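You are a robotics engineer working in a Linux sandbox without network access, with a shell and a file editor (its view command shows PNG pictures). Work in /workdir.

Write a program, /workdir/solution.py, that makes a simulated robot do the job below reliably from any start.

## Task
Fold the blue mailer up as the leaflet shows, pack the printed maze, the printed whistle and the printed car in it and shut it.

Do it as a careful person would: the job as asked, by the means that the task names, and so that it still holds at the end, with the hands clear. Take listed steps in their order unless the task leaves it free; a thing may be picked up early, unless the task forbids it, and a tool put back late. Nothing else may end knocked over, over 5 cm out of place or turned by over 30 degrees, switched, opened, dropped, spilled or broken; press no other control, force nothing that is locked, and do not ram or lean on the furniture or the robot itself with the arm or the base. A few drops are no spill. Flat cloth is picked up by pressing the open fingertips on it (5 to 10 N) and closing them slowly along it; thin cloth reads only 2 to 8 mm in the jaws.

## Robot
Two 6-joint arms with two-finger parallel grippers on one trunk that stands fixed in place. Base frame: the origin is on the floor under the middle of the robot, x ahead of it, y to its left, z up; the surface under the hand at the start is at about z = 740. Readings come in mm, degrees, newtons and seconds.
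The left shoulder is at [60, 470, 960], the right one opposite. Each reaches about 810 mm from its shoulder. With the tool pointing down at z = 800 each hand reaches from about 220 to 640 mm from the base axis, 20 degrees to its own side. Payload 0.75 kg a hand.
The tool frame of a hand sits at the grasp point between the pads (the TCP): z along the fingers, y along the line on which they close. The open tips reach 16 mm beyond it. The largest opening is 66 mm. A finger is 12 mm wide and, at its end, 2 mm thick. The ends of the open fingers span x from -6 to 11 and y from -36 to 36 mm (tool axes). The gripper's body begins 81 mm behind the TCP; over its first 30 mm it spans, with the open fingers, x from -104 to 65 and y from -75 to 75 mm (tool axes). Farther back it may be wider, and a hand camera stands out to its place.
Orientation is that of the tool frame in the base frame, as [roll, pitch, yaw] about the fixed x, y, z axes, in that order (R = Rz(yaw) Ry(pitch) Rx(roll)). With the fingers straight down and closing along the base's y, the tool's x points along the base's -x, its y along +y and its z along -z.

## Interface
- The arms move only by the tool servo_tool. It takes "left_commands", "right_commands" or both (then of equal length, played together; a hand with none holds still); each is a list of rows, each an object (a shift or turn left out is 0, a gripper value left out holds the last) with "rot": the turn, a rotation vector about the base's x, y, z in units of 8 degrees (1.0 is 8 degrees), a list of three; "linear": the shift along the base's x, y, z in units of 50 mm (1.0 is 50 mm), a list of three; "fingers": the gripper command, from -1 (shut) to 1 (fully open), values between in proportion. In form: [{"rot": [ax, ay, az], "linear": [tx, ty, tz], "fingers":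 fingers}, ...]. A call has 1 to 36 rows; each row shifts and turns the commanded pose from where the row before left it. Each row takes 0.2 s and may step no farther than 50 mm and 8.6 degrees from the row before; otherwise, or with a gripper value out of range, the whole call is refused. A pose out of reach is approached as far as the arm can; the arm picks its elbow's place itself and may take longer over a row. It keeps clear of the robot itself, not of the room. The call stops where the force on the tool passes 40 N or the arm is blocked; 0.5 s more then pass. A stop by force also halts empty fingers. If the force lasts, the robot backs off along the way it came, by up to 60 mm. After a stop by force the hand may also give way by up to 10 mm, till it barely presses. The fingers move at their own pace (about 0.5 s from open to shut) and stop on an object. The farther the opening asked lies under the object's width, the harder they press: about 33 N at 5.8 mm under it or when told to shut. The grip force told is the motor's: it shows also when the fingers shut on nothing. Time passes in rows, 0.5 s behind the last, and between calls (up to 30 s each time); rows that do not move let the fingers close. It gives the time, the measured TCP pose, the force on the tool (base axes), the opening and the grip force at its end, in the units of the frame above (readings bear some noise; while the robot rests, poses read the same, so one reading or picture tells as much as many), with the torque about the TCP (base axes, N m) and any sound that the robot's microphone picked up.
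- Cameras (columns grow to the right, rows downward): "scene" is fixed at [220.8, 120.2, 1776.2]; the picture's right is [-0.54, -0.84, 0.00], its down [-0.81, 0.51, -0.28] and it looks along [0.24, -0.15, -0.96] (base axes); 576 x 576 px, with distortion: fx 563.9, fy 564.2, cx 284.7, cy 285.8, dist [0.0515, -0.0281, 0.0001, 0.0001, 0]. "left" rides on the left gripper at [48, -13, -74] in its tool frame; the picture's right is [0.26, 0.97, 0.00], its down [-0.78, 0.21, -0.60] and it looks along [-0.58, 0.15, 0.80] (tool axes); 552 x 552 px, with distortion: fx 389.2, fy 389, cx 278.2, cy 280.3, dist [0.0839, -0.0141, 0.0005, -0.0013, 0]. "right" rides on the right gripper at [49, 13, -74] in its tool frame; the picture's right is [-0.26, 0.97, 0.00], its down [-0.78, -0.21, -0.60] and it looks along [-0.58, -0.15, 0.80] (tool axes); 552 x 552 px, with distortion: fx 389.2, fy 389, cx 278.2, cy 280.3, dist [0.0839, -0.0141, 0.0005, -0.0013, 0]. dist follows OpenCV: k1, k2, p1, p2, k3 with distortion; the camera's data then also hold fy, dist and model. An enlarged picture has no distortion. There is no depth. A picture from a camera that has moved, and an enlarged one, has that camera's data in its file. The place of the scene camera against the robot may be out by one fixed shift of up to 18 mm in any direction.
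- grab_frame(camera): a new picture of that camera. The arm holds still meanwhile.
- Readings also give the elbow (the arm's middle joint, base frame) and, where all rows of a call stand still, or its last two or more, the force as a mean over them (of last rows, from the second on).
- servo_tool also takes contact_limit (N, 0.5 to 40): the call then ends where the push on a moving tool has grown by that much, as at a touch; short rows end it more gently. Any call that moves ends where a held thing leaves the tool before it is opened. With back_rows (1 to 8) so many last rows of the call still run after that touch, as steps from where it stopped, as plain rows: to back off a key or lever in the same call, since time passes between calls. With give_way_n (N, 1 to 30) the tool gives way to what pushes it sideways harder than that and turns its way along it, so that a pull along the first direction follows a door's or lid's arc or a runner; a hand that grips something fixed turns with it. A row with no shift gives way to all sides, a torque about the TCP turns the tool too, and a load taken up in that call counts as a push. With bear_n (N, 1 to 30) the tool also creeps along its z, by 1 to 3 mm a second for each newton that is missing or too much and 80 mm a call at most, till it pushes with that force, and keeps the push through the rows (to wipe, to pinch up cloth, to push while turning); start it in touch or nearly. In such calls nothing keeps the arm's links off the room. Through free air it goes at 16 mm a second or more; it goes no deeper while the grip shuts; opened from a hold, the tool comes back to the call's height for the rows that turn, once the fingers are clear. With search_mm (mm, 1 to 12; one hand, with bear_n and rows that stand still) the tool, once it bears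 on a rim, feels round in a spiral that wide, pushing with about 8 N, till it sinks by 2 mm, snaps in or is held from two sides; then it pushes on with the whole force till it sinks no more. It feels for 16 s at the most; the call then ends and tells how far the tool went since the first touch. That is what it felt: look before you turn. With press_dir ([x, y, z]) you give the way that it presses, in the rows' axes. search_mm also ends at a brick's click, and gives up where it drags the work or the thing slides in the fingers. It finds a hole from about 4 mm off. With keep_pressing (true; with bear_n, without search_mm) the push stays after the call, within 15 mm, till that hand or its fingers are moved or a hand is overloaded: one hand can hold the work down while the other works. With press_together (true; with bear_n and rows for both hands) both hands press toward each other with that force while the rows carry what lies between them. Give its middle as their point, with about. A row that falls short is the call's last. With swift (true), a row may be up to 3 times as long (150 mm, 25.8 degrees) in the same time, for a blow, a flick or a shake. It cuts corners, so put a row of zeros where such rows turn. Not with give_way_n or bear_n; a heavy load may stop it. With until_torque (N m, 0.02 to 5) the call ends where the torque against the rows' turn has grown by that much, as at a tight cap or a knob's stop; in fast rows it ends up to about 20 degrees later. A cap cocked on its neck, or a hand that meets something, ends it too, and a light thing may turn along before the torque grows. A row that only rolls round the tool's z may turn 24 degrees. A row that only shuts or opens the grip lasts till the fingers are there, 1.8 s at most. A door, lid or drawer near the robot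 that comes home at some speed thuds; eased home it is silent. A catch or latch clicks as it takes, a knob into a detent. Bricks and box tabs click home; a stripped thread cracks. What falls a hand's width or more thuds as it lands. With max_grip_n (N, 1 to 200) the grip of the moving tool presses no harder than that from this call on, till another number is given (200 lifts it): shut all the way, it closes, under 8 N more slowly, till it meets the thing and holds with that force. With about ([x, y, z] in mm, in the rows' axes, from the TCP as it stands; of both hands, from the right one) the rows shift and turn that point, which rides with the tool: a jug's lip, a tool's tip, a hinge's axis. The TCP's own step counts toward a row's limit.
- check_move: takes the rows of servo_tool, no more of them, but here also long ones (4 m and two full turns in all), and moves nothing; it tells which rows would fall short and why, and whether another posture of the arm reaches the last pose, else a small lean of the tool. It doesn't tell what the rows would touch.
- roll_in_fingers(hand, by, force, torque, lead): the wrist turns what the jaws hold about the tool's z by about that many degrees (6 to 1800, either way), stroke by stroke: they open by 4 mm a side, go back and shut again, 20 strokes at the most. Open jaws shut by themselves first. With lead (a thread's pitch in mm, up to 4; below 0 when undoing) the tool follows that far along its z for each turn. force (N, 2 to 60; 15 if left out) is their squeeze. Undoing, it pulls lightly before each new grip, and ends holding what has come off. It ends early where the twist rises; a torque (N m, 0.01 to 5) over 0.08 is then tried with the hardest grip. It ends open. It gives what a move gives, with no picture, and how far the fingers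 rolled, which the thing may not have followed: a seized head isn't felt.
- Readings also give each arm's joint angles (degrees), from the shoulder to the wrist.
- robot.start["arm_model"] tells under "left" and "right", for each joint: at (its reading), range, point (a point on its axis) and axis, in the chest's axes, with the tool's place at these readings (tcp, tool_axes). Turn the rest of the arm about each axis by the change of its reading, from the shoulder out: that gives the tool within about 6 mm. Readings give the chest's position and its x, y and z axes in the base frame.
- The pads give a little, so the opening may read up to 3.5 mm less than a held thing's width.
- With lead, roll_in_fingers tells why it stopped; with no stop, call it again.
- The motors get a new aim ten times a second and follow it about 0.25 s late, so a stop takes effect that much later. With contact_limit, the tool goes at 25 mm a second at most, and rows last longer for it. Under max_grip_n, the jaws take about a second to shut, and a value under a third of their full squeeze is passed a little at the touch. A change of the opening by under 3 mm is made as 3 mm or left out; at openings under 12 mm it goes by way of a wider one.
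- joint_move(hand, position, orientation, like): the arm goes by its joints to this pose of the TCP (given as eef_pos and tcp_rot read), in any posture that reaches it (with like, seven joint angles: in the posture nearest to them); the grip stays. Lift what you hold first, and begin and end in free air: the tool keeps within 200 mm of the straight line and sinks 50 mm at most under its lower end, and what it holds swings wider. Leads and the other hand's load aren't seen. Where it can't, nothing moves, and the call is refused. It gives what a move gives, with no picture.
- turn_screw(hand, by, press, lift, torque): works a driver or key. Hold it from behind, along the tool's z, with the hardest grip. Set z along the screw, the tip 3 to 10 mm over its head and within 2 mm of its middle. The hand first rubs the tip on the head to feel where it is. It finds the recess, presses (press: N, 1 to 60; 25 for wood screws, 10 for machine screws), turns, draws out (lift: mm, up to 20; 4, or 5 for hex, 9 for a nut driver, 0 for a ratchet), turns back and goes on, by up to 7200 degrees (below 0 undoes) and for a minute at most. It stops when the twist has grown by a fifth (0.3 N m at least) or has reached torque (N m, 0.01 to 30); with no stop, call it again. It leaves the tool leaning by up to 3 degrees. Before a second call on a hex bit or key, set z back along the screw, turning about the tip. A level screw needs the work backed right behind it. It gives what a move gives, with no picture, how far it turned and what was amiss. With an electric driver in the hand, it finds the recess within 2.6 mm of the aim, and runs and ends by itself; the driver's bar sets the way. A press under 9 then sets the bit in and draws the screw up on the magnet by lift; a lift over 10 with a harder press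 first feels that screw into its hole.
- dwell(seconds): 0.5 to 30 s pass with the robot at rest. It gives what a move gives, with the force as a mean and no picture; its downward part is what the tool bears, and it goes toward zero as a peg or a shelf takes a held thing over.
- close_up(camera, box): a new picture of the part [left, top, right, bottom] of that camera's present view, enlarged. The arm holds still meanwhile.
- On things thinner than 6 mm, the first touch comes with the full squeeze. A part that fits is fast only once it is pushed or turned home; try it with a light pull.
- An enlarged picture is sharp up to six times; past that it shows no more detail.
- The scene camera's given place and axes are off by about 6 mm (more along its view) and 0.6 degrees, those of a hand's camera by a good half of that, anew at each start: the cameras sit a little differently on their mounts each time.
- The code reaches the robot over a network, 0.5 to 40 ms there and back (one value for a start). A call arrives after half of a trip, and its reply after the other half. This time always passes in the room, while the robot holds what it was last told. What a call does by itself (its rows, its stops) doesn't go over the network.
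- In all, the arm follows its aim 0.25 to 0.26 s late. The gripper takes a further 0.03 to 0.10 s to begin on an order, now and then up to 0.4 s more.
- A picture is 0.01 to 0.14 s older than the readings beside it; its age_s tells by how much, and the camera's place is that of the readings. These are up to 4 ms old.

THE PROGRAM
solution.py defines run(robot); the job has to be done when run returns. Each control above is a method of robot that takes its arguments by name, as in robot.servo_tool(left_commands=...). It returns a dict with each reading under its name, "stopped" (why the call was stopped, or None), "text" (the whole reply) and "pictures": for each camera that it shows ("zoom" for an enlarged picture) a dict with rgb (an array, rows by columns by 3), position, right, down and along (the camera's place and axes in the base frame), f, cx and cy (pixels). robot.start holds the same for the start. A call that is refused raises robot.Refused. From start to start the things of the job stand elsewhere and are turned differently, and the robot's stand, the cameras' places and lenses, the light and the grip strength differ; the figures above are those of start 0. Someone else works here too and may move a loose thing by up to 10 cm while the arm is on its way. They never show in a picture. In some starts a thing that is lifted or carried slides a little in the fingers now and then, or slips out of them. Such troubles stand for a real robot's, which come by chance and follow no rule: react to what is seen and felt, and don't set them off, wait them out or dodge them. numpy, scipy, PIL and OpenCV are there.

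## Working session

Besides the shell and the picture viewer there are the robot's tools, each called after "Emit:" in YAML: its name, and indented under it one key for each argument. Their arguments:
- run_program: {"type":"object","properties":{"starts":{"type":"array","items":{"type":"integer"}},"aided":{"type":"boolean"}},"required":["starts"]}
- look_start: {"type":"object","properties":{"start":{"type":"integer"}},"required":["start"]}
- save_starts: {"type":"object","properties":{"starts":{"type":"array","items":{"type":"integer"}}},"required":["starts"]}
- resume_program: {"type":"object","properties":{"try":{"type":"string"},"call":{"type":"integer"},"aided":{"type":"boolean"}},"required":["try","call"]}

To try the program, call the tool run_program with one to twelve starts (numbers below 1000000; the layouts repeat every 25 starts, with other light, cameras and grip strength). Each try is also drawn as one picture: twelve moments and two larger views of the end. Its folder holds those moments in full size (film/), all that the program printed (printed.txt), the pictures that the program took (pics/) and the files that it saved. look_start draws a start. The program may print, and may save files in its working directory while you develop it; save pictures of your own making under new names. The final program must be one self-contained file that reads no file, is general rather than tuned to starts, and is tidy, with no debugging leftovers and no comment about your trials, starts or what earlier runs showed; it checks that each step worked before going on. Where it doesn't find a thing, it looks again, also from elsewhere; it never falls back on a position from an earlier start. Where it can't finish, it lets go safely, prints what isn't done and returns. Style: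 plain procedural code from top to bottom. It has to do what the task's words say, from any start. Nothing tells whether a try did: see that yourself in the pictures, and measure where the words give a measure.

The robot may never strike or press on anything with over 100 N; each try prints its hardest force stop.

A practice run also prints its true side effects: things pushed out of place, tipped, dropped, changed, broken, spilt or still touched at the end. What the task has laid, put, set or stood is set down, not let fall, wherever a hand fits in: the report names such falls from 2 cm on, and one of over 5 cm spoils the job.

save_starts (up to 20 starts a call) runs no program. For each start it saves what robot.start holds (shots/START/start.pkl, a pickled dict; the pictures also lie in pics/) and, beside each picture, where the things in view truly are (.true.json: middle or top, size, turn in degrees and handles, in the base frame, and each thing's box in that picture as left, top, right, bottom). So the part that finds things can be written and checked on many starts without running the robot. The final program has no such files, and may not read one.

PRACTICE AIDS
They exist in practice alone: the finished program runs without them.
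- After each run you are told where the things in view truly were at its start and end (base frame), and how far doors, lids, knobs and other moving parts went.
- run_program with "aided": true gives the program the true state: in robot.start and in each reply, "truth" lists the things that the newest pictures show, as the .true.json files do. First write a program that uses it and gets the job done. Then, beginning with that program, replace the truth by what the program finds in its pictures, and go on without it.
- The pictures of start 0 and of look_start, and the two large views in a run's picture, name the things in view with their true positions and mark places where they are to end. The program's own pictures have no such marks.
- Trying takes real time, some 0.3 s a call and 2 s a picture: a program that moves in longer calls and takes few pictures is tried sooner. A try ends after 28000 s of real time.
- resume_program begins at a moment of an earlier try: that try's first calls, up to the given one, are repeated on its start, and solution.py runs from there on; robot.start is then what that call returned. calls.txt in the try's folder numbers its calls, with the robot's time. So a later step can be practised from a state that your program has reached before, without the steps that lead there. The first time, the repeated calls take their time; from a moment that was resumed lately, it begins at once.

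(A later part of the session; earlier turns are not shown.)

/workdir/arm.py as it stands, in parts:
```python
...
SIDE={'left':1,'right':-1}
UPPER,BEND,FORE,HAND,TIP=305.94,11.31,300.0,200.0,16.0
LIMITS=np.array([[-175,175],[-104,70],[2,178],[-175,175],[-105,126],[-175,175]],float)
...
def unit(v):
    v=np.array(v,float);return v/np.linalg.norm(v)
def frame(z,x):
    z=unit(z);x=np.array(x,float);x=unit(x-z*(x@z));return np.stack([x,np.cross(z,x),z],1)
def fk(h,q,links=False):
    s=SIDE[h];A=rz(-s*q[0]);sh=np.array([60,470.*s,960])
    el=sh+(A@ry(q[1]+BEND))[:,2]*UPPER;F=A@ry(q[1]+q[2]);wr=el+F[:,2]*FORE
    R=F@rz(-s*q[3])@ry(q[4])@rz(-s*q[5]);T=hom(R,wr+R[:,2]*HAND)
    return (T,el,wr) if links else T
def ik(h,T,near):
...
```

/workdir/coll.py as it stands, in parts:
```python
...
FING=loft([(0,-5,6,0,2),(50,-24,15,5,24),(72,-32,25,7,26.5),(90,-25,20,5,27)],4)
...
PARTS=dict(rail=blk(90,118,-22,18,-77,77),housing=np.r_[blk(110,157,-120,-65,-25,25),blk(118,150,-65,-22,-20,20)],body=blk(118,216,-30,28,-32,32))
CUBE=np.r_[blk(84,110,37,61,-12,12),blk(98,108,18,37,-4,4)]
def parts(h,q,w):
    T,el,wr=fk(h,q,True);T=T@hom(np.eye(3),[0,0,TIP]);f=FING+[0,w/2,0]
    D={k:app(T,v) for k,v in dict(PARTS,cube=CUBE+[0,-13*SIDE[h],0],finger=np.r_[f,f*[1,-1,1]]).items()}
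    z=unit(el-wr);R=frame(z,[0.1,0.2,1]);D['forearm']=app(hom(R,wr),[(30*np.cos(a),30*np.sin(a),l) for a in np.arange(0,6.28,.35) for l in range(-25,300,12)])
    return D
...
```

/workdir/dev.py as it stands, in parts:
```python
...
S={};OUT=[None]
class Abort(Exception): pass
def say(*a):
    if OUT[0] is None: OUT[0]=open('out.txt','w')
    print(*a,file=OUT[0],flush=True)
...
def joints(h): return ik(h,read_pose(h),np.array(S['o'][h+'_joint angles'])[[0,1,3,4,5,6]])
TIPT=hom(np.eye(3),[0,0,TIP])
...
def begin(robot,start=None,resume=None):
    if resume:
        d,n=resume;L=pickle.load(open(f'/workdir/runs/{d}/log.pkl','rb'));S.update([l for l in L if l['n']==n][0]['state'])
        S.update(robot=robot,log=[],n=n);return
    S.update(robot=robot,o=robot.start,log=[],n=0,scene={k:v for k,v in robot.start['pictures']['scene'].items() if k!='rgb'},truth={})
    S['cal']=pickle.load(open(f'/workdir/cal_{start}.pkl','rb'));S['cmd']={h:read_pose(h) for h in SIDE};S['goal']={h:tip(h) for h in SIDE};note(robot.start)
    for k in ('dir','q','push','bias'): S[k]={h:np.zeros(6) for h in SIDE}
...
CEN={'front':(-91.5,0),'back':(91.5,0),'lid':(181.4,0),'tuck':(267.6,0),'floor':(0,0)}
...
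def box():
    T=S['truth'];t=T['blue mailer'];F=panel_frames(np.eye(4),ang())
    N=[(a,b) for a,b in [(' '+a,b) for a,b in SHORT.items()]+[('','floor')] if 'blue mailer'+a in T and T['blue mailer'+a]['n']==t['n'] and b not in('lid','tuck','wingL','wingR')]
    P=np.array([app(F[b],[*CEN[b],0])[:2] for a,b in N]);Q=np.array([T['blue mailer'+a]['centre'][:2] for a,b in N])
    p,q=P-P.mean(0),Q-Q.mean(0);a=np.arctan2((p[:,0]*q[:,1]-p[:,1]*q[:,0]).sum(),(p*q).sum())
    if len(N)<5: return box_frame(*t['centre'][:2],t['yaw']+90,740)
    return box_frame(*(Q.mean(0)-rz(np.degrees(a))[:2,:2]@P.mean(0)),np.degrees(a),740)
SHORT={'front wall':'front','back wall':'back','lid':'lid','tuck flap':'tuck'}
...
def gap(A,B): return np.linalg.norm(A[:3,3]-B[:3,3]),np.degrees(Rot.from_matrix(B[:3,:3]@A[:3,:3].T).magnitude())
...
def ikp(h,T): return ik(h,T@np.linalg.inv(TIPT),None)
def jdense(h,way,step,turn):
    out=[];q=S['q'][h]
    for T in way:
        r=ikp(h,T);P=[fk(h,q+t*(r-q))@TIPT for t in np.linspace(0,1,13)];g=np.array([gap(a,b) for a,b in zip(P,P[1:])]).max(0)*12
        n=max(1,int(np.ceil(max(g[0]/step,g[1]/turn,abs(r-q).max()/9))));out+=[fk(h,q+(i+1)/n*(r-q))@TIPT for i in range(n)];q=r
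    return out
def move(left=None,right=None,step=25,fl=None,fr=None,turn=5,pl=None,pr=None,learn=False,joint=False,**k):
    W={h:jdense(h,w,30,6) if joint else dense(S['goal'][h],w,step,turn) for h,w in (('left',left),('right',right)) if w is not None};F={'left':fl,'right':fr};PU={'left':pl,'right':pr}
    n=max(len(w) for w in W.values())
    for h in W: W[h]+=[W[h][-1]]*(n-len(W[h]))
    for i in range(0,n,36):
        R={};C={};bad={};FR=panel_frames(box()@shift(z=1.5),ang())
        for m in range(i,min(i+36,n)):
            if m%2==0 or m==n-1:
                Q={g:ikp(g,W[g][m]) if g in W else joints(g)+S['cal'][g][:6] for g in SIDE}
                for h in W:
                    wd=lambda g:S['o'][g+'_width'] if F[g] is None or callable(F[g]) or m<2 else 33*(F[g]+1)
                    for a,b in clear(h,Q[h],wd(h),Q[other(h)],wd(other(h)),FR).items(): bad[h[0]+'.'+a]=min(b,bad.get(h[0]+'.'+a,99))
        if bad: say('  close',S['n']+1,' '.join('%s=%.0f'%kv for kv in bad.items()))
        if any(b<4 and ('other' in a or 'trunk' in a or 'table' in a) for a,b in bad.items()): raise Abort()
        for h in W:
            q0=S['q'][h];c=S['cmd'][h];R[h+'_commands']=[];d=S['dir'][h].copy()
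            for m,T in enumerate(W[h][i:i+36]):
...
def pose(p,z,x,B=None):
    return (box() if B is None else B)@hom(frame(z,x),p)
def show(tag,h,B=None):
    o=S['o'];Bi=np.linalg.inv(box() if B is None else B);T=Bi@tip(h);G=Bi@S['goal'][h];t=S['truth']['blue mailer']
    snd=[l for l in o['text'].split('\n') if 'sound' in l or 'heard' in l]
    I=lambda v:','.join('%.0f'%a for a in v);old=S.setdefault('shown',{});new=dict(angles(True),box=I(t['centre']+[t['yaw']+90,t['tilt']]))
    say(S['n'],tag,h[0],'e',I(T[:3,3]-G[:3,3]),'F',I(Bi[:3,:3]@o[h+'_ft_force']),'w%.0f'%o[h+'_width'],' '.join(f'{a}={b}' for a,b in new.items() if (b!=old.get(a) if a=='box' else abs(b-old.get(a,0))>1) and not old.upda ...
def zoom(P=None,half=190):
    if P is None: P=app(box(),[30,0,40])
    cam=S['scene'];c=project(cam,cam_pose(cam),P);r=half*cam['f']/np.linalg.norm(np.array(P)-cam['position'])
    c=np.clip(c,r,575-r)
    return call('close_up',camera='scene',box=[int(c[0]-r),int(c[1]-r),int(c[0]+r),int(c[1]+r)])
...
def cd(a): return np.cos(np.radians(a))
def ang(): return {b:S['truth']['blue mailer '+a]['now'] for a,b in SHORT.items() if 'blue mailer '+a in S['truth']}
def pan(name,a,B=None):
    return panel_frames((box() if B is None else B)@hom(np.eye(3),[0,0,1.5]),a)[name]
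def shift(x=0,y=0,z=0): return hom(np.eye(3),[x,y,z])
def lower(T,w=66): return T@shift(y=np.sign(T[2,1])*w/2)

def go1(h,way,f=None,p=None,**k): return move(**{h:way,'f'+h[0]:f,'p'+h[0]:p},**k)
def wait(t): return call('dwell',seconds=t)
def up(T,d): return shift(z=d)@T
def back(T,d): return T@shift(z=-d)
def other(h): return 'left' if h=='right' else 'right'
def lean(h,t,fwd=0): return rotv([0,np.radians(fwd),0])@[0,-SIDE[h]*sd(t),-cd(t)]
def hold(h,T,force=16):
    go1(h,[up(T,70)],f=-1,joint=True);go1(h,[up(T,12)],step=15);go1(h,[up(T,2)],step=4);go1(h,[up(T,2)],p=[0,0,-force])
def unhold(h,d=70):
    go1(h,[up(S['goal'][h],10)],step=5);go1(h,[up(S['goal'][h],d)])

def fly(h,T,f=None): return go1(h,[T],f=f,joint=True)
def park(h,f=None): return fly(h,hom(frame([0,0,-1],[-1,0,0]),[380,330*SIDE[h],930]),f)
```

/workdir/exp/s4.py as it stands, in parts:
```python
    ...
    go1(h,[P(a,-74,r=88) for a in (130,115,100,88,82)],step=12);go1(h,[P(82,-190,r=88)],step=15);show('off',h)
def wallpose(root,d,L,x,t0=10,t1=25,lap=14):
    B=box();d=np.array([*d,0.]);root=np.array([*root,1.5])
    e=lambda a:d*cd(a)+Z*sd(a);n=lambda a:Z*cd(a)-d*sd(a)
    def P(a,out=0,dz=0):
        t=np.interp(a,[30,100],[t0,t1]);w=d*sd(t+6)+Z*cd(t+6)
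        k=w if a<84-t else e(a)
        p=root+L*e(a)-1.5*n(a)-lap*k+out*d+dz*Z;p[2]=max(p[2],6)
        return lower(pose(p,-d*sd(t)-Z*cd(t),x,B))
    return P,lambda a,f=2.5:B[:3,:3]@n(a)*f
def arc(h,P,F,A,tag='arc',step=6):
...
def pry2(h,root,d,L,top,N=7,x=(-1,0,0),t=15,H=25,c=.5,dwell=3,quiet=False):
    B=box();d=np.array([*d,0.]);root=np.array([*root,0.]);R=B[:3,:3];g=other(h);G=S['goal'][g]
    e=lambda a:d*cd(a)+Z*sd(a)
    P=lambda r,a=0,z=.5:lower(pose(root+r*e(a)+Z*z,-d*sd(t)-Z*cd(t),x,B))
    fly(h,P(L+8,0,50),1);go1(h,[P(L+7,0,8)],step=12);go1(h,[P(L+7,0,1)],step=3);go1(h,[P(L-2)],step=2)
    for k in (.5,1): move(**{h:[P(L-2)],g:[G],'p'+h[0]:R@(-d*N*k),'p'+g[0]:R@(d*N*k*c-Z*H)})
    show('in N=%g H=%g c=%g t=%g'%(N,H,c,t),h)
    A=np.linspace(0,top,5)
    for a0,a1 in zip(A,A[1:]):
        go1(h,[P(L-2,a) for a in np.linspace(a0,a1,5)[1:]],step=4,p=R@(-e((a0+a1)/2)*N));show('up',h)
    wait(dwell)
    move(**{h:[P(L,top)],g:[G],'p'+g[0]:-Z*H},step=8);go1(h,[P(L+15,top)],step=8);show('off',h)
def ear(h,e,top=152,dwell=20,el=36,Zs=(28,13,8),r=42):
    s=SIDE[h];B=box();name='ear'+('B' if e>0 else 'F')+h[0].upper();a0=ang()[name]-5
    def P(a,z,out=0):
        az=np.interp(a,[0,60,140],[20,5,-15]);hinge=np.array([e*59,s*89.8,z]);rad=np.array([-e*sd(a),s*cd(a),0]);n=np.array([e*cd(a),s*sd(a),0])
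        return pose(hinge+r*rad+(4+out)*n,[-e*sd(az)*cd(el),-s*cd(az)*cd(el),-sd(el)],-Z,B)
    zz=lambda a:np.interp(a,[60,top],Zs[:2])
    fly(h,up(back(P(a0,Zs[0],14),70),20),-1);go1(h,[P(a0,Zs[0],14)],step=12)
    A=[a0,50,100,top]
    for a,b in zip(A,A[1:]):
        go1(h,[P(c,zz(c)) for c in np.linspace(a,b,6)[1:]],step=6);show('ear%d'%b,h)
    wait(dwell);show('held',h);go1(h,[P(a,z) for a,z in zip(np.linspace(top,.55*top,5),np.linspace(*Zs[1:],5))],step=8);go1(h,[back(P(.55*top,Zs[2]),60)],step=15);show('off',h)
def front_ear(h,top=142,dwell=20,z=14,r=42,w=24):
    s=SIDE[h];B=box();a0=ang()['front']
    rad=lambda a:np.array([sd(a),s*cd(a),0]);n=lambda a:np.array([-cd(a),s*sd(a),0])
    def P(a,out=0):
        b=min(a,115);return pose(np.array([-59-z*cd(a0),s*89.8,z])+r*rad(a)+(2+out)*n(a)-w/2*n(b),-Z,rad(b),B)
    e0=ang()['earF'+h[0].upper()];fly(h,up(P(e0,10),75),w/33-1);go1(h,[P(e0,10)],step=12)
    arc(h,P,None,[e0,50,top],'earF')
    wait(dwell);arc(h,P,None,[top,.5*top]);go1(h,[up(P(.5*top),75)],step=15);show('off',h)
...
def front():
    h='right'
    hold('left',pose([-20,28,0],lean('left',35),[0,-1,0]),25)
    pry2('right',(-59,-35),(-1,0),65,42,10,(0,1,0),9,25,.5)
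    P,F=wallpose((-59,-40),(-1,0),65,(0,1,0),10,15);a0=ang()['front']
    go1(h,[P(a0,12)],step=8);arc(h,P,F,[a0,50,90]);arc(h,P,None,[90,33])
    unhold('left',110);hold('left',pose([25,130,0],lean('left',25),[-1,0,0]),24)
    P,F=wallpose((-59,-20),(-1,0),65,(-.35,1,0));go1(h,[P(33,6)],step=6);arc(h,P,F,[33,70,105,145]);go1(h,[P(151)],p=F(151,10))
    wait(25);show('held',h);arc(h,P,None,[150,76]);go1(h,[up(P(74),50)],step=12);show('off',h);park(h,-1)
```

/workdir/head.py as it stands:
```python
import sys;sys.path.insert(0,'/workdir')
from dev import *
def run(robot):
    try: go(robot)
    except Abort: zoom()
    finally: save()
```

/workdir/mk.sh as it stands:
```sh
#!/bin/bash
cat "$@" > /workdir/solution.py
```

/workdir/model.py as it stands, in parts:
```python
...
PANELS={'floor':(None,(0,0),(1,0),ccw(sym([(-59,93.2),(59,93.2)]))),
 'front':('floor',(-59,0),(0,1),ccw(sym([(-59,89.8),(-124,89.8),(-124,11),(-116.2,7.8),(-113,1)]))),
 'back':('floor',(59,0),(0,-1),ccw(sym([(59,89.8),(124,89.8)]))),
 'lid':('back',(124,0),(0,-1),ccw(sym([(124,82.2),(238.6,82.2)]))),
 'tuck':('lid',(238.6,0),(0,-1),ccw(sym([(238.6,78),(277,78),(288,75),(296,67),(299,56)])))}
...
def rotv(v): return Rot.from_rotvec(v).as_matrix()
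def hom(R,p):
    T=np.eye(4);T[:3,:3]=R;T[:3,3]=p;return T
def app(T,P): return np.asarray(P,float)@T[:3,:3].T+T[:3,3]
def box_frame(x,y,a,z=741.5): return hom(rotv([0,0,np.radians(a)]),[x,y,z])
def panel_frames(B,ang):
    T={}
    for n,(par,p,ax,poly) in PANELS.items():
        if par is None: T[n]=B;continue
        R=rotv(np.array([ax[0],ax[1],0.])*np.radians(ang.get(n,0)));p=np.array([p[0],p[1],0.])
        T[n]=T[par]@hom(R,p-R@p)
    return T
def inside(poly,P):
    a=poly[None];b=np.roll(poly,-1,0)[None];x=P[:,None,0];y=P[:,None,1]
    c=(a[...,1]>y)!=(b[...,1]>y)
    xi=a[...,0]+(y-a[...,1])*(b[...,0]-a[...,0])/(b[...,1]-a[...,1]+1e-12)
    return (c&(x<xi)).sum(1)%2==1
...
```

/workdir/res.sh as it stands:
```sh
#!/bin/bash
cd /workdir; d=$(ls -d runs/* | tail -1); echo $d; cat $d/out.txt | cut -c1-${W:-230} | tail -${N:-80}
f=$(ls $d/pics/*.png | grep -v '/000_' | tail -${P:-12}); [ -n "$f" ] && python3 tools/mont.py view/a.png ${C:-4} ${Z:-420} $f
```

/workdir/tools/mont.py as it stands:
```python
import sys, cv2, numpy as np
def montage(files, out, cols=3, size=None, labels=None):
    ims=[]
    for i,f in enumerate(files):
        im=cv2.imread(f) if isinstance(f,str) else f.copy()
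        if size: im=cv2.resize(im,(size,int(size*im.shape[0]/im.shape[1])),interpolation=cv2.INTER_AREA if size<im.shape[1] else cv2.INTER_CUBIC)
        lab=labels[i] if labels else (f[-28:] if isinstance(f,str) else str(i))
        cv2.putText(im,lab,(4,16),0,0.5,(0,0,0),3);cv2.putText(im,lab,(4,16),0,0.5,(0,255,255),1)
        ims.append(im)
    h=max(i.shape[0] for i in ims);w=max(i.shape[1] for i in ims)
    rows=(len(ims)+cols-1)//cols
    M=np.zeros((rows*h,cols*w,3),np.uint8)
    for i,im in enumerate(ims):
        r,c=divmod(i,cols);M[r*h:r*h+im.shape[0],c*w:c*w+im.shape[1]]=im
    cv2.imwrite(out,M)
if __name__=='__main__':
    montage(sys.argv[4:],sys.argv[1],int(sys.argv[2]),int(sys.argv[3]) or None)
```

View /workdir/runs/039_start3/film.png

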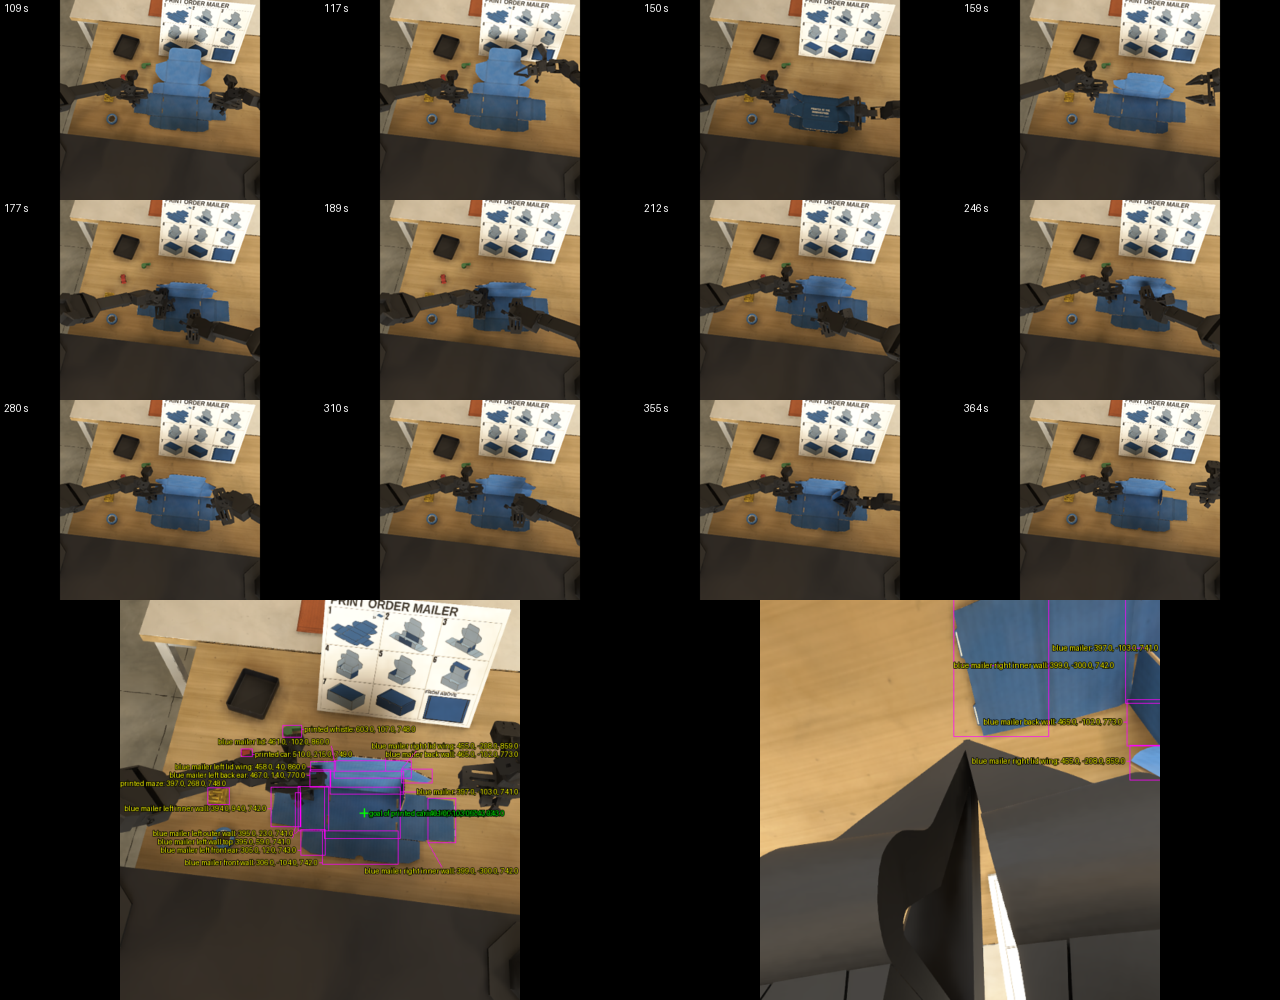

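```bash
cd /workdir; cat > tools/plan.py <<'E'
"""offline search of tool orientations along a tip path (box frame, given for the LEFT side, mirrored for right)"""
import sys;sys.path.insert(0,'/workdir')
import numpy as np
from scipy.spatial import cKDTree
from arm import *
import coll
def sd(a): return np.sin(np.radians(a))
def cd(a): return np.cos(np.radians(a))
def thin(P,step):
    k=np.unique(np.floor(P/step).astype(int),axis=0,return_index=True)[1];return P[k]
BODY=np.concatenate([thin(v,9) for v in coll.PARTS.values()]);FING=thin(coll.FING,5);CUBE=thin(coll.CUBE,7)
def hand(h,w):
    f=FING+[0,w/2,0];return np.r_[f,f*[1,-1,1]],np.r_[BODY,CUBE+[0,-13*SIDE[h],0]]
GRID={}
for n,(_,_,_,poly) in PANELS.items():
    lo,hi=poly.min(0),poly.max(0);G=np.stack(np.meshgrid(np.arange(lo[0],hi[0],3.),np.arange(lo[1],hi[1],3.)),-1).reshape(-1,2)
    E=np.concatenate([np.linspace(a,b,int(np.linalg.norm(b-a)/3)+2) for a,b in zip(poly,np.roll(poly,-1,0))])
    G=np.r_[G[inside(poly,G)],E];GRID[n]=np.c_[G,np.zeros(len(G))]
def cloud(ang,names):
    F=panel_frames(hom(np.eye(3),[0,0,1.5]),ang);return np.concatenate([app(F[n],GRID[n]) for n in names])
def orient(s,out,fwd,yaw):
    """lean by out (to own side) and fwd (to the robot, -u); yaw 0: tool x along +u (housing to the robot), +90: housing to own side"""
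    t=np.hypot(out,fwd)+1e-9;d=np.array([-fwd,s*out,0])/t
    return rotv(np.cross([0,0,1],d)*np.radians(t))@frame([0,0,-1],[cd(yaw),-s*sd(yaw),0])
def mirror_name(n): return n[:-1]+{'L':'R','R':'L'}[n[-1]] if n[-1] in 'LR' else n
def margins(h,B,T):
    W=B@T;q=ik(h,W@hom(np.eye(3),[0,0,-TIP]),None);F,el,wr=fk(h,q,True)
    if np.linalg.norm(F[:3,3]+TIP*F[:3,2]-W[:3,3])>.5: return q,-9,wr,el
    return q,min((170-abs(q[3]))/1.5,(170-abs(q[5]))/1.5,(q[4]-12),(122-q[4])/1.5,(q[2]-8)/1.5,(68-q[1])),wr,el
def score(h,B,p,o,w,trees,other,detail=False):
    s=SIDE[h];R=orient(s,*o);c=np.array(p,float)*[1,s,1]
    if callable(w): w,c=w(R,c,s)
    T=hom(R,c);q,j,wr,el=margins(h,B,T)
    if j<0 and not detail: return j-20,q
    f,b=hand(h,w);d=-f[:,2];F=app(T,f);P=app(T,b);D={'joint':j}
    Bi=np.linalg.inv(B);arm=app(Bi,np.linspace(wr,el,16))
    D['table']=min(P[:,2].min()-2,arm[:,2].min()-35,(F[:,2]+np.maximum(0,12-d*.3))[d>8].min())
    W=app(B,P);D['trunk']=np.hypot(np.maximum(W[:,0]-175,0),np.maximum(abs(W[:,2]-860)-30,0)).min()-4
    if min(D.values())<0 and not detail: return min(D.values())-10,q
    rest,pushed=trees
    D['body']=min(rest.query(P,distance_upper_bound=20)[0].min(),pushed.query(P,distance_upper_bound=20)[0].min(),rest.query(arm,distance_upper_bound=55)[0].min()-33)-2
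    k=d>-1;D['finger']=(rest.query(F[k],distance_upper_bound=20)[0]+np.maximum(0,6-d[k]*.2)).min()-2
    k=d>20;D['push']=(pushed.query(F[k],distance_upper_bound=20)[0]+np.maximum(0,12-(d[k]-20)*.15)).min()-2
    if other is not None: D['other']=min(other.query(np.r_[F,P],distance_upper_bound=25)[0].min()-5,other.query(arm,distance_upper_bound=60)[0].min()-38)
    return (D if detail else min(min(D.values()),15)),q
def other_tree(h,B,hold):
    if hold is None: return None
    g='left' if h=='right' else 'right';s=SIDE[g];T=hom(orient(s,*hold[1]),np.array(hold[0],float)*[1,s,1]);q=margins(g,B,T)[0]
    return cKDTree(app(np.linalg.inv(B),np.concatenate(list(coll.parts(g,q,0).values()))))
def trees(h,ang,push):
    if h=='right': ang={mirror_name(k):v for k,v in ang.items()};push=[mirror_name(n) for n in push]
    return cKDTree(cloud(ang,[n for n in PANELS if n not in push and n!='floor' and (ang.get(n,0) or n[:3] not in('out','top','inn') or ang.get('outer'+n[-1],0))])),cKDTree(cloud(ang,push))
def plan(way,hands=('left','right'),B=box_frame(390,-96,0,740),hold=None,outs=range(-20,81,10),fwds=range(-40,51,10),yaws=range(-120,241,20),maxstep=35,pen=.02):
    C=np.array([(a,b,c) for a in outs for b in fwds for c in yaws if np.hypot(a,b)<=88],float);OT={h:other_tree(h,B,hold) for h in hands}
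    cost=None;backs=[];Qp=None;keep=[]
    for p,w,ang,push in way:
        TR={h:trees(h,ang,push) for h in hands};sc=np.full(len(C),-99.);Q=np.zeros((len(C),6*len(hands)))
        for i,o in enumerate(C):
            v=99
            for k,h in enumerate(hands):
                a,Q[i,6*k:6*k+6]=score(h,B,p,o,w,TR[h],OT[h]);v=min(v,a)
                if v<0: break
            sc[i]=v
        I=np.where(sc>0)[0];print('  feasible',len(I),'best %.0f'%sc.max(),flush=True)
        if not len(I): return
        c=np.exp(-sc[I]/4)*10
        if cost is not None:
            d=np.linalg.norm(C[I][:,None]-C[keep[-1]][None],axis=2);dq=abs(Q[I][:,None]-Qp[None]).max(2)
            M=cost[None]+pen*d*d/20+1e3*((d>maxstep)|(dq>75));backs.append(M.argmin(1));c=c+M.min(1)
        cost=c;keep.append(I);Qp=Q[I]
    i=cost.argmin();print('cost %.1f'%cost[i]);O=[C[keep[-1][i]]]
    for b,I in zip(backs[::-1],keep[-2::-1]): i=b[i];O.insert(0,C[I[i]])
    check(way,O,hands,B,hold)
def check(way,O,hands=('left','right'),B=box_frame(390,-96,0,740),hold=None):
    for (p,w,ang,push),o in zip(way,O):
        r=[score(h,B,p,o,w,trees(h,ang,push),other_tree(h,B,hold),True)[0] for h in hands]
        print(np.round(p).astype(int),np.round(o).astype(int),' | '.join(' '.join('%s=%.0f'%kv for kv in D.items() if kv[1]<14) for D in r))
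E
cat > /tmp/p1.py <<'E'
import sys;sys.path.insert(0,'/workdir/tools')
from plan import *
e=int(sys.argv[1]);n='earBL' if e>0 else 'earFL'
base=dict(front=88,back=88,lid=1,wingL=12,wingR=12,earFL=-12,earBL=-12 if e<0 else -12,earFR=-12,earBR=-12)
if e<0: base['earBL']=90
way=[]
for a,z in ((-20,24),(20,24),(55,24),(85,22),(110,19),(132,16),(152,13)):
    p=np.array([e*59,89.8,z])+42*np.array([-e*sd(a),cd(a),0])+5*np.array([e*cd(a),sd(a),0])
    way.append((p,0,dict(base,**{n:a}),[n]))
plan(way,hold=((-8,30,2),(25,0,20)))
E
(time python3 /tmp/p1.py 1 > /tmp/o1) 2>&1 | grep real & python3 /tmp/p1.py -1 > /tmp/o2; wait; cat /tmp/o1 /tmp/o2
```

```text
real	0m13.434s
  feasible 288 best 12
  feasible 354 best 14
  feasible 308 best 15
  feasible 197 best 15
  feasible 101 best 14
  feasible 39 best 9
  feasible 12 best 4
cost 7.4
[ 78 128  24] [ 50 -10  20] joint=13 push=12 | push=12
[ 49 131  24] [ 50 -10  20] body=12 push=12 | body=12 push=12
[ 27 118  24] [50  0 20]  | 
[18 98 22] [50  0 20]  | 
[18 80 19] [50  0 20] table=14 | table=14
[24 65 16] [50 10  0] joint=13 table=9 body=14 | table=9 body=13
[35 55 13] [50 10  0] joint=13 table=6 body=4 finger=8 | table=6 body=4 finger=8
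  feasible 646 best 14
  feasible 651 best 14
  feasible 511 best 15
  feasible 299 best 15
  feasible 174 best 13
  feasible 99 best 10
  feasible 30 best 6
cost 5.8
[-78 128  24] [ 50  10 160] push=12 | push=12
[-49 131  24] [ 50  10 160] push=12 | push=12
[-27 118  24] [ 50  10 160]  | 
[-18  98  22] [ 50  10 160]  | 
[-18  80  19] [ 50  10 160] joint=13 table=12 finger=10 | table=12 finger=10
[-24  65  16] [ 50  10 160] joint=12 table=9 finger=10 | table=9 finger=10
[-35  55  13] [ 50   0 160] table=8 finger=6 push=14 | table=8 finger=6 push=14
```

```bash
cd /workdir; cat >> dev.py <<'E'
def orient(s,out,fwd,yaw):
    t=np.hypot(out,fwd)+1e-9;d=np.array([-fwd,s*out,0])/t
    return rotv(np.cross([0,0,1],d)*np.radians(t))@frame([0,0,-1],[cd(yaw),-s*sd(yaw),0])
def at(h,p,o,B=None): return (box() if B is None else B)@hom(orient(SIDE[h],*o),np.array(p,float)*[1,SIDE[h],1])
E
python3 - <<'E'
s=open('/workdir/exp/s4.py').read()
a=s.index('def ear(');b=s.index('def front_ear')
s=s[:a]+'''def ear(h,e,top=152,dwell=20,Zs=(28,17,12),r=43):
    B=box();name='ear'+('B' if e>0 else 'F')+h[0].upper();a0=-22
    def P(a,z,out=0):
        o=(50,np.interp(a,[20,130],[-10,10]),np.interp(a,[100,135],[20,0])) if e>0 else (50,np.interp(a,[110,150],[10,3]),160)
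        return at(h,np.array([e*59,89.8,z])+r*np.array([-e*sd(a),cd(a),0])+(5+out)*np.array([e*cd(a),sd(a),0]),o,B)
    zz=lambda a:np.interp(a,[60,top],Zs[:2])
    fly(h,up(back(P(a0,Zs[0],10),70),10),-1);go1(h,[P(a0,Zs[0],10)],step=12)
    A=[a0,50,100,top]
    for a,b in zip(A,A[1:]):
        go1(h,[P(c,zz(c)) for c in np.linspace(a,b,6)[1:]],step=6);show('ear%d'%b,h)
    wait(dwell);show('held',h);go1(h,[P(a,z) for a,z in zip(np.linspace(top,.55*top,5),np.linspace(*Zs[1:],5))],step=8);go1(h,[back(P(.55*top,Zs[2]),90)],step=15);show('off',h)
'''+s[b:]
s=s.replace("""    A=np.linspace(0,top,5)
    for a0,a1 in zip(A,A[1:]):
        go1(h,[P(L-2,a) for a in np.linspace(a0,a1,5)[1:]],step=4,p=R@(-e((a0+a1)/2)*N));show('up',h)
""","""    root3=app(B,root);go1(h,[P(L-2,a) for a in np.linspace(0,top,9)[1:]],step=9,p=lambda T:N*unit(root3-(T@shift(y=-np.sign(T[2,1])*33))[:3,3]));show('up',h)
""")
s=s.replace("hold('left',pose([-20,28,0],lean('left',35),[0,-1,0]),25)","hold('left',at('left',[-15,20,0],(28,0,10)),25)")
s=s.replace("65,42,10,(0,1,0),9,25,.5)","65,42,9,(0,1,0),9,25,.5)")
s=s.replace("def wallpose(root,d,L,x,t0=10,t1=25,lap=14):","def wallpose(root,d,L,x,t0=10,t1=25,lap=14,W=66):").replace("return lower(pose(p,-d*sd(t)-Z*cd(t),x,B))\n    return P,","return lower(pose(p,-d*sd(t)-Z*cd(t),x,B),W)\n    return P,")
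s=s.replace("P,F=wallpose((-59,-20),(-1,0),65,(-.35,1,0));go1(h,[P(33,6)],step=6)","P,F=wallpose((-59,-20),(-1,0),65,(-.35,1,0),W=40);go1(h,[P(33,6)]*3,step=6,f=40/33-1)")
s=s.replace("hold('left',pose([25,130,0],lean('left',25),[-1,0,0]),24)","hold('left',at('left',[15,135,0],(30,0,10)),24)")
open('/workdir/exp/s4.py','w').write(s)
E
cat > exp/e19.py <<'E'
def go(robot):
    begin(robot,resume=('039_start3',63));h='right'
    front();show('front',h)
    ear(h,-1);park(h);ear(h,1);park(h);show('end',h);zoom()
E
./mk.sh head.py exp/s4.py exp/e19.py; sed -n 60,66p runs/039_start3/calls.txt | cut -c1-100
```

```text
60 155.6 s servo_tool
61 156.5 s servo_tool
62 157.8 s servo_tool
63 158.9 s servo_tool
64 163.7 s servo_tool
65 167.6 s servo_tool
66 169.0 s servo_tool
```

Emit:
resume_program:
  try: "039_start3"
  call: 63
  aided: true

```text
start 3: the program ran to its end; ended at 196 s after 18 calls; force stops 0; side effects: order box is still touched; order box front is still touched; picture: runs/040_start3/film.png
truly, at the start (base frame, mm): blue mailer middle [325.0, -43.0, 741.0], turned -85.0 degrees; printed maze middle [397.0, 268.0, 748.0], turned -177.0 degrees; blue mailer inside top [329.0, -43.0, 743.0], turned -85.0 degrees; printed whistle middle [603.0, 107.0, 748.0], turned -79.0 degrees; printed car middle [510.0, 215.0, 749.0], turned -163.0 degrees; blue mailer back wall middle [417.0, -36.0, 741.0], turned to -0.0 degrees (shut 90.0, open 0.0); blue mailer right outer wall middle [336.0, -169.0, 741.0], turned to -0.0 degrees (shut 90.0, open 0.0); blue mailer front wall middle [234.0, -51.0, 741.0], turned to 0.0 degrees (shut 90.0, open 0.0); blue mailer right back ear middle [425.0, -152.0, 741.0], turned to 0.0 degrees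 (shut 90.0, open 0.0); blue mailer left outer wall middle [315.0, 82.0, 741.0], turned to -0.0 degrees (shut 90.0, open 0.0); blue mailer right wall top middle [339.0, -205.0, 741.0], turned to 0.0 degrees (shut 90.0, open 0.0); blue mailer left back ear middle [406.0, 80.0, 741.0], turned to 0.0 degrees (shut 90.0, open 0.0); blue mailer right front ear middle [245.0, -167.0, 741.0], turned to -0.0 degrees (shut 90.0, open 0.0); blue mailer lid middle [506.0, -29.0, 741.0], turned to -0.0 degrees (shut 90.0, open 0.0); blue mailer left front ear middle [226.0, 65.0, 741.0], turned to -0.0 degrees (shut 90.0, open 0.0); blue mailer right lid wing middle [515.0, -134.0, 741.0], turned to 0.0 degrees (shut 90.0, open 0.0)
truly, at the end (base frame, mm): blue mailer middle [388.0, -95.0, 741.0], turned -90.0 degrees; printed maze middle [397.0, 268.0, 748.0], turned -177.0 degrees; printed whistle middle [603.0, 107.0, 748.0], turned -79.0 degrees; printed car middle [510.0, 215.0, 749.0], turned -163.0 degrees; blue mailer front wall middle [306.0, -95.0, 765.0], turned to 46.2 degrees (shut 90.0, open 0.0); blue mailer back wall middle [449.0, -94.0, 774.0], turned to 86.5 degrees (shut 90.0, open 0.0); blue mailer right front ear middle [308.0, -211.0, 764.0], turned to 0.0 degrees (shut 90.0, open 0.0); blue mailer left outer wall middle [387.0, 31.0, 742.0], turned to 0.2 degrees (shut 90.0, open 0.0); blue mailer left front ear middle [307.0, 21.0, 764.0], turned to 0.0 degrees (shut 90.0, open 0.0); blue mailer left back ear middle [454.0, 21.0, 772.0], turned to -12.1 degrees (shut 90.0, open 0.0); blue mailer right outer wall middle [388.0, -221.0, 741.0], turned to 0.0 degrees (shut 90.0, open 0.0); blue mailer lid middle [453.0, -94.0, 864.0], turned to 1.2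 degrees (shut 90.0, open 0.0); blue mailer left wall top middle [387.0, 67.0, 742.0], turned to -0.2 degrees (shut 90.0, open 0.0); blue mailer right wall top middle [389.0, -256.0, 742.0], turned to 0.7 degrees (shut 90.0, open 0.0); blue mailer left lid wing middle [453.0, 12.0, 864.0], turned to 0.1 degrees (shut 90.0, open 0.0); blue mailer right back ear middle [455.0, -210.0, 772.0], turned to -12.1 degrees (shut 90.0, open 0.0)
truly, parts that move: blue mailer back wall turns from 90 (shut) to 0 (open) degrees: -0 at the start, -0 to 139.9 on the way, 86.5 at the end; blue mailer right outer wall turns from 90 (shut) to 0 (open) degrees: -0 at the start, -0 to -0 on the way, 0 at the end; blue mailer front wall turns from 90 (shut) to 0 (open) degrees: 0 at the start, 0 to 46.2 on the way, 46.2 at the end; blue mailer right back ear turns from 90 (shut) to 0 (open) degrees: 0 at the start, -26.4 to 0.1 on the way, -12.1 at the end; blue mailer left outer wall turns from 90 (shut) to 0 (open) degrees: -0 at the start, -0 to 0.3 on the way, 0.2 at the end; blue mailer right wall top turns from 90 (shut) to 0 (open) degrees: 0 at the start, 0 to 0.8 on the way, 0.7 at the end; blue mailer left back ear turns from 90 (shut) to 0 (open) degrees: 0 at the start, -26.4 to 0.1 on the way, -12.1 at the end; blue mailer right front ear turns from 90 (shut) to 0 (open) degrees: -0 at the start, -0 to -0 on the way, 0 at the end
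```

```bash
cd /workdir; ./res.sh
```

```text
runs/040_start3
  close 64 l.housing/tuck=0 l.rail/wingL=-1 l.rail/lid=-1 l.rail/tuck=-1
  close 68 r.housing/wingR=-1
  close 70 r.finger/other.rail=13
  close 72 r.rail/other.rail=14
  close 73 l.rail/other.rail=14 r.rail/other.rail=14
  close 74 l.rail/other.rail=14 r.rail/other.rail=14
74 in N=9 H=25 c=0.5 t=9 r e -2,2,1 F -18,-4,7 w66 back=86 box=387,-96,741,0,0
  close 75 r.rail/other.rail=14 r.finger/other.rail=8 r.cube/other.rail=10
75 up r e -5,1,-3 F -12,2,-3 w66 front=36 box=388,-95,741,0,0
  close 77 l.rail/other.finger=11 r.cube/other.rail=13 r.finger/other.rail=11
78 off r e -2,-1,-0 F 5,7,-4 w66 front=16
  close 79 r.finger/other.rail=13
  close 80 r.finger/other.rail=11 r.cube/other.rail=7
80 arc r e -4,2,0 F -7,-2,-5 w66 front=46
  close 81 r.cube/other.rail=2 r.finger/other.rail=14
```

```bash
cd /workdir; python3 - <<'E'
s=open('dev.py').read()
s=s.replace("""def ang(): return {b:S['truth']['blue mailer '+a]['now'] for a,b in SHORT.items() if 'blue mailer '+a in S['truth']}""",
"""def ang():
    T={b:S['truth']['blue mailer '+a] for a,b in SHORT.items() if 'blue mailer '+a in S['truth']};A={b:t['now'] for b,t in T.items()}
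    for w in ('front','back','outerL','outerR'):
        kids=[k for k in T if k!=w and w in chain(k) and T[k]['n']>T[w]['n']] if w in T else []
        if kids:
            t=S['truth']['blue mailer'];B=box_frame(*t['centre'][:2],t['yaw']+90,741.5)
            r=least_squares(lambda x:np.concatenate([app(panel_frames(B,dict(A,**{w:x[0]}))[k],[*CEN[k],0])-T[k]['centre'] for k in kids]),[A[w]]).x[0]
            if abs(r-A[w])>3: A[w]=r
    return A
def chain(k): return [] if k is None else [k]+chain(PANELS[k][0])""")
s=s.replace("def fly(h,T,f=None): return go1(h,[T],f=f,joint=True)","""def fly(h,T,f=None):
    sys.path.insert(0,'/workdir/tools');import plan as PL
    B=box();s=SIDE[h];g=other(h);tree=PL.cKDTree(app(B,PL.cloud(ang(),PANELS)));ot=PL.cKDTree(np.concatenate(list(PL.coll.parts(g,joints(g)+S['cal'][g][:6],S['o'][g+'_width']).values())))
    H=np.concatenate(PL.hand(h,max(S['o'][h+'_width'],0 if f is None else 33*(f+1))))
    def gapof(T):
        q=ikp(h,T);F,el,wr=fk(h,q,True)
        if gap(F@TIPT,T)[0]>1 or (q<LIMITS[:,0]).any() or (q>LIMITS[:,1]).any() or q[4]<12: return -50
        P=app(T,H);arm=np.linspace(wr,el,12)
        return min(tree.query(P,distance_upper_bound=40)[0].min(),ot.query(P,distance_upper_bound=40)[0].min(),tree.query(arm)[0].min()-33,ot.query(arm)[0].min()-33,P[:,2].min()-740,np.hypot(np.maximum(P[:,0]-175,0),np.maximum(abs(P[:,2]-860)-30,0)).min(),40)
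    A=S['goal'][h];need=min(22,gapof(A)-2,gapof(T)-2);best=None
    D=[shift(a,s*b,c) for a,b,c in ((0,0,0),(0,60,40),(-50,60,60),(0,130,70),(-50,140,100),(0,200,100))]
    for i,j in sorted(((i,j) for i in range(6) for j in range(6)),key=sum):
        way=([D[i]@A] if i else [])+([D[j]@T] if j else [])+[T]
        if min(gapof(W) for W in way)<0: continue
        c=99
        for W in jdense(h,way,25,8):
            c=min(c,gapof(W))
            if best and c<=best[0]: break
        if best is None or c>best[0]: best=(c,way)
        if c>=need: break
    if best is None: say('no way',h,gapof(A),gapof(T),ikp(h,T));raise Abort()
    if best[0]<10: say('  fly gap %.0f'%best[0])
    return go1(h,best[1],f=f,joint=True)""")
s=s.replace("go1(h,[up(T,70)],f=-1,joint=True);go1(h,[up(T,12)],step=15)","fly(h,up(T,90),-1);go1(h,[up(T,12)],step=15)")
s=s.replace("def unhold(h,d=70)","def unhold(h,d=90)")
s=s.replace("Q={g:ikp","Q={g:ikp")
open('dev.py','w').write(s)
s=open('exp/s4.py').read()
s=s.replace("hold('left',at('left',[-15,20,0],(28,0,10)),25)","hold('left',at('left',[-5,30,0],(30,0,10)),25)")
s=s.replace("P,F=wallpose((-59,-40),(-1,0),65,(0,1,0),10,15)","P,F=wallpose((-59,-52),(-1,0),65,(0,1,0),10,15)").replace("pry2('right',(-59,-35)","pry2('right',(-59,-40)")
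open('exp/s4.py','w').write(s)
E
./mk.sh head.py exp/s4.py exp/e19.py
```

```text
(no output)
```

Emit:
resume_program:
  try: "039_start3"
  call: 63
  aided: true

```text
start 3: the program ran to its end; ended at 208 s after 23 calls; force stops 0; side effects: none; picture: runs/041_start3/film.png
truly, at the start (base frame, mm): blue mailer middle [325.0, -43.0, 741.0], turned -85.0 degrees; printed maze middle [397.0, 268.0, 748.0], turned -177.0 degrees; blue mailer inside top [329.0, -43.0, 743.0], turned -85.0 degrees; printed whistle middle [603.0, 107.0, 748.0], turned -79.0 degrees; printed car middle [510.0, 215.0, 749.0], turned -163.0 degrees; blue mailer back wall middle [417.0, -36.0, 741.0], turned to -0.0 degrees (shut 90.0, open 0.0); blue mailer right outer wall middle [336.0, -169.0, 741.0], turned to -0.0 degrees (shut 90.0, open 0.0); blue mailer front wall middle [234.0, -51.0, 741.0], turned to 0.0 degrees (shut 90.0, open 0.0); blue mailer right back ear middle [425.0, -152.0, 741.0], turned to 0.0 degrees (shut 90.0, open 0.0); blue mailer left outer wall middle [315.0, 82.0, 741.0], turned to -0.0 degrees (shut 90.0, open 0.0); blue mailer right wall top middle [339.0, -205.0, 741.0], turned to 0.0 degrees (shut 90.0, open 0.0); blue mailer left back ear middle [406.0, 80.0, 741.0], turned to 0.0 degrees (shut 90.0, open 0.0); blue mailer right front ear middle [245.0, -167.0, 741.0], turned to -0.0 degrees (shut 90.0, open 0.0); blue mailer lid middle [506.0, -29.0, 741.0], turned to -0.0 degrees (shut 90.0, open 0.0); blue mailer left front ear middle [226.0, 65.0, 741.0], turned to -0.0 degrees (shut 90.0, open 0.0); blue mailer right lid wing middle [515.0, -134.0, 741.0], turned to 0.0 degrees (shut 90.0, open 0.0)
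truly, at the end (base frame, mm): blue mailer middle [387.0, -91.0, 741.0], turned -88.0 degrees; printed maze middle [397.0, 268.0, 748.0], turned -177.0 degrees; blue mailer inside top [391.0, -91.0, 743.0], turned -88.0 degrees; printed whistle middle [603.0, 107.0, 748.0], turned -79.0 degrees; printed car middle [510.0, 215.0, 749.0], turned -163.0 degrees; blue mailer front wall middle [304.0, -94.0, 763.0], turned to 41.4 degrees (shut 90.0, open 0.0); blue mailer right front ear middle [309.0, -210.0, 762.0], turned to 0.1 degrees (shut 90.0, open 0.0); blue mailer left lid wing middle [451.0, 17.0, 864.0], turned to 0.1 degrees (shut 90.0, open 0.0); blue mailer left back ear middle [450.0, 27.0, 772.0], turned to -12.1 degrees (shut 90.0, open 0.0); blue mailer left outer wall middle [383.0, 35.0, 742.0], turned to 0.5 degrees (shut 90.0, open 0.0); blue mailer left wall top middle [381.0, 70.0, 742.0], turned to -0.3 degrees (shut 90.0, open 0.0); blue mailer right outer wall middle [392.0, -217.0, 742.0], turned to 0.2 degrees (shut 90.0, open 0.0); blue mailer left inner wall middle [380.0, 106.0, 742.0], turned to 0.1 degrees (shut 90.0, open 0.0); blue mailer left front ear middle [301.0, 22.0, 762.0], turned to 0.0 degrees (shut 90.0, open 0.0); blue mailer right wall top middle [393.0, -253.0, 742.0], turned to 0.5 degrees (shut 90.0, open 0.0); blue mailer lid middle [454.0, -89.0, 864.0], turned to 1.2 degrees (shut 90.0, open 0.0)
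truly, parts that move: blue mailer back wall turns from 90 (shut) to 0 (open) degrees: -0 at the start, -0 to 87.2 on the way, 85.6 at the end; blue mailer right outer wall turns from 90 (shut) to 0 (open) degrees: -0 at the start, -0 to 0.3 on the way, 0.2 at the end; blue mailer front wall turns from 90 (shut) to 0 (open) degrees: 0 at the start, 0 to 86.5 on the way, 41.4 at the end; blue mailer right back ear turns from 90 (shut) to 0 (open) degrees: 0 at the start, -12.1 to 0 on the way, -12.1 at the end; blue mailer left outer wall turns from 90 (shut) to 0 (open) degrees: -0 at the start, -0 to 0.8 on the way, 0.5 at the end; blue mailer right wall top turns from 90 (shut) to 0 (open) degrees: 0 at the start, 0 to 0.7 on the way, 0.5 at the end; blue mailer left back ear turns from 90 (shut) to 0 (open) degrees: 0 at the start, -12.1 to 0 on the way, -12.1 at the end; blue mailer right front ear turns from 90 (shut) to 0 (open) degrees: -0 at the start, -0 to 0.1 on the way, 0.1 at the end
```

```bash
cd /workdir; ./res.sh
```

```text
runs/041_start3
  fly gap 7
  close 64 l.cube/wingL=2 l.cube/lid=3
  close 65 l.cube/lid=2 l.cube/wingL=2
  close 66 l.cube/lid=2 l.cube/wingL=2 l.cube/back=2
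  close 67 l.cube/back=2 l.cube/lid=3 l.cube/wingL=2
  close 73 l.cube/back=2 l.cube/lid=2 l.cube/wingL=2
  close 74 l.cube/back=2 l.cube/lid=1 l.cube/wingL=2
74 in N=9 H=25 c=0.5 t=9 r e -1,2,1 F -20,-8,6 w66 back=86 box=387,-93,741,1,0
75 up r e -3,1,-2 F -11,2,-4 w66 front=36 box=389,-93,741,2,0
  close 77 l.cube/back=2 l.cube/lid=2 l.cube/wingL=2
78 off r e -2,-1,1 F 5,7,-5 w66 front=16 box=389,-92,741,2,0
80 arc r e -4,3,2 F -6,-1,-6 w66 front=47
81 arc r e -3,2,1 F -9,-3,1 w66 front=86
82 arc r e -1,0,-1 F 2,1,3 w66 front=41
  close 83 l.cube/lid=2 l.cube/wingL=2
  close 84 l.cube/lid=2 l.cube/wingL=3
UNREACHABLE left [397.6  44.3 765. ] [  43.6   39.7   92.3   40.8   32.4 -176.4]
```

```bash
cd /workdir; cat > /tmp/p2.py <<'E'
import sys;sys.path.insert(0,'/workdir/tools')
from plan import *
B=box_frame(390,-96,0,740)
def search(states,us,vs,hands,top=8):
    TR={h:[trees(h,a,['tuck']) for a in states] for h in hands};R=[]
    for u in us:
      for v in vs:
        for o in [(a,b,c) for a in (10,20,30,40) for b in (-10,0,10,20) for c in range(-30,211,15)]:
            m=99
            for h in hands:
                for t in TR[h]:
                    m=min(m,score(h,B,(u,v,3),o,0,t,None)[0])
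                    if m<3: break
                if m<3: break
            if m>3: R.append((m,u,v,o))
    R.sort(reverse=True)
    for m,u,v,o in R[:top]: print('%.1f'%m,u,v,o,' '.join('%s=%.0f'%kv for kv in score(hands[0],B,(u,v,3),o,0,TR[hands[0]][-1],None,True)[0].items()))
b=dict(front=88,back=88,lid=1,wingR=15,wingL=15,earFL=-12,earBL=-12)
if sys.argv[1]=='0':
    search([dict(b,wingL=0),dict(b,front=50,wingL=0)],(-20,-10,0,10),(20,40,60),('left',))
else:
    search([b,dict(b,earFL=92,earBL=92,outerL=52,innerL=12)],(-20,-10,0,10),(0,15,30),('left','right'))
E
python3 /tmp/p2.py 0 > /tmp/o1 & python3 /tmp/p2.py 1 > /tmp/o2; wait; cat /tmp/o1; echo; cat /tmp/o2
```

```text
15.0 -10 60 (30, 0, -15) joint=18 table=17 trunk=79 body=inf finger=inf push=inf
14.7 -20 60 (30, -10, -15) joint=15 table=16 trunk=89 body=15 finger=inf push=inf
14.3 0 60 (20, 10, 0) joint=17 table=18 trunk=66 body=14 finger=inf push=inf
14.3 0 40 (20, 10, 0) joint=14 table=18 trunk=66 body=14 finger=inf push=inf
13.8 10 60 (10, 20, 0) joint=14 table=18 trunk=54 body=inf finger=inf push=inf
13.6 0 20 (30, 10, 0) joint=15 table=16 trunk=66 body=14 finger=inf push=inf
13.5 -10 60 (20, 0, -15) joint=15 table=19 trunk=79 body=14 finger=inf push=inf
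13.4 10 60 (20, 20, 0) joint=15 table=16 trunk=54 body=15 finger=inf push=inf

8.1 10 30 (10, 20, 15) joint=8 table=18 trunk=54 body=9 finger=9 push=inf
5.8 0 30 (10, 10, 15) joint=6 table=20 trunk=65 body=13 finger=10 push=inf
5.8 0 30 (10, 10, 0) joint=6 table=20 trunk=65 body=13 finger=15 push=inf
5.8 0 30 (10, 10, -15) joint=6 table=20 trunk=63 body=10 finger=10 push=inf
5.7 10 30 (10, 20, 30) joint=8 table=18 trunk=62 body=8 finger=6 push=inf
5.5 -10 15 (20, 0, 0) joint=6 table=20 trunk=81 body=7 finger=17 push=inf
5.4 -10 30 (10, 10, 0) joint=7 table=20 trunk=55 body=13 finger=5 push=inf
5.4 0 30 (10, 10, -30) joint=6 table=20 trunk=69 body=7 finger=7 push=inf
```

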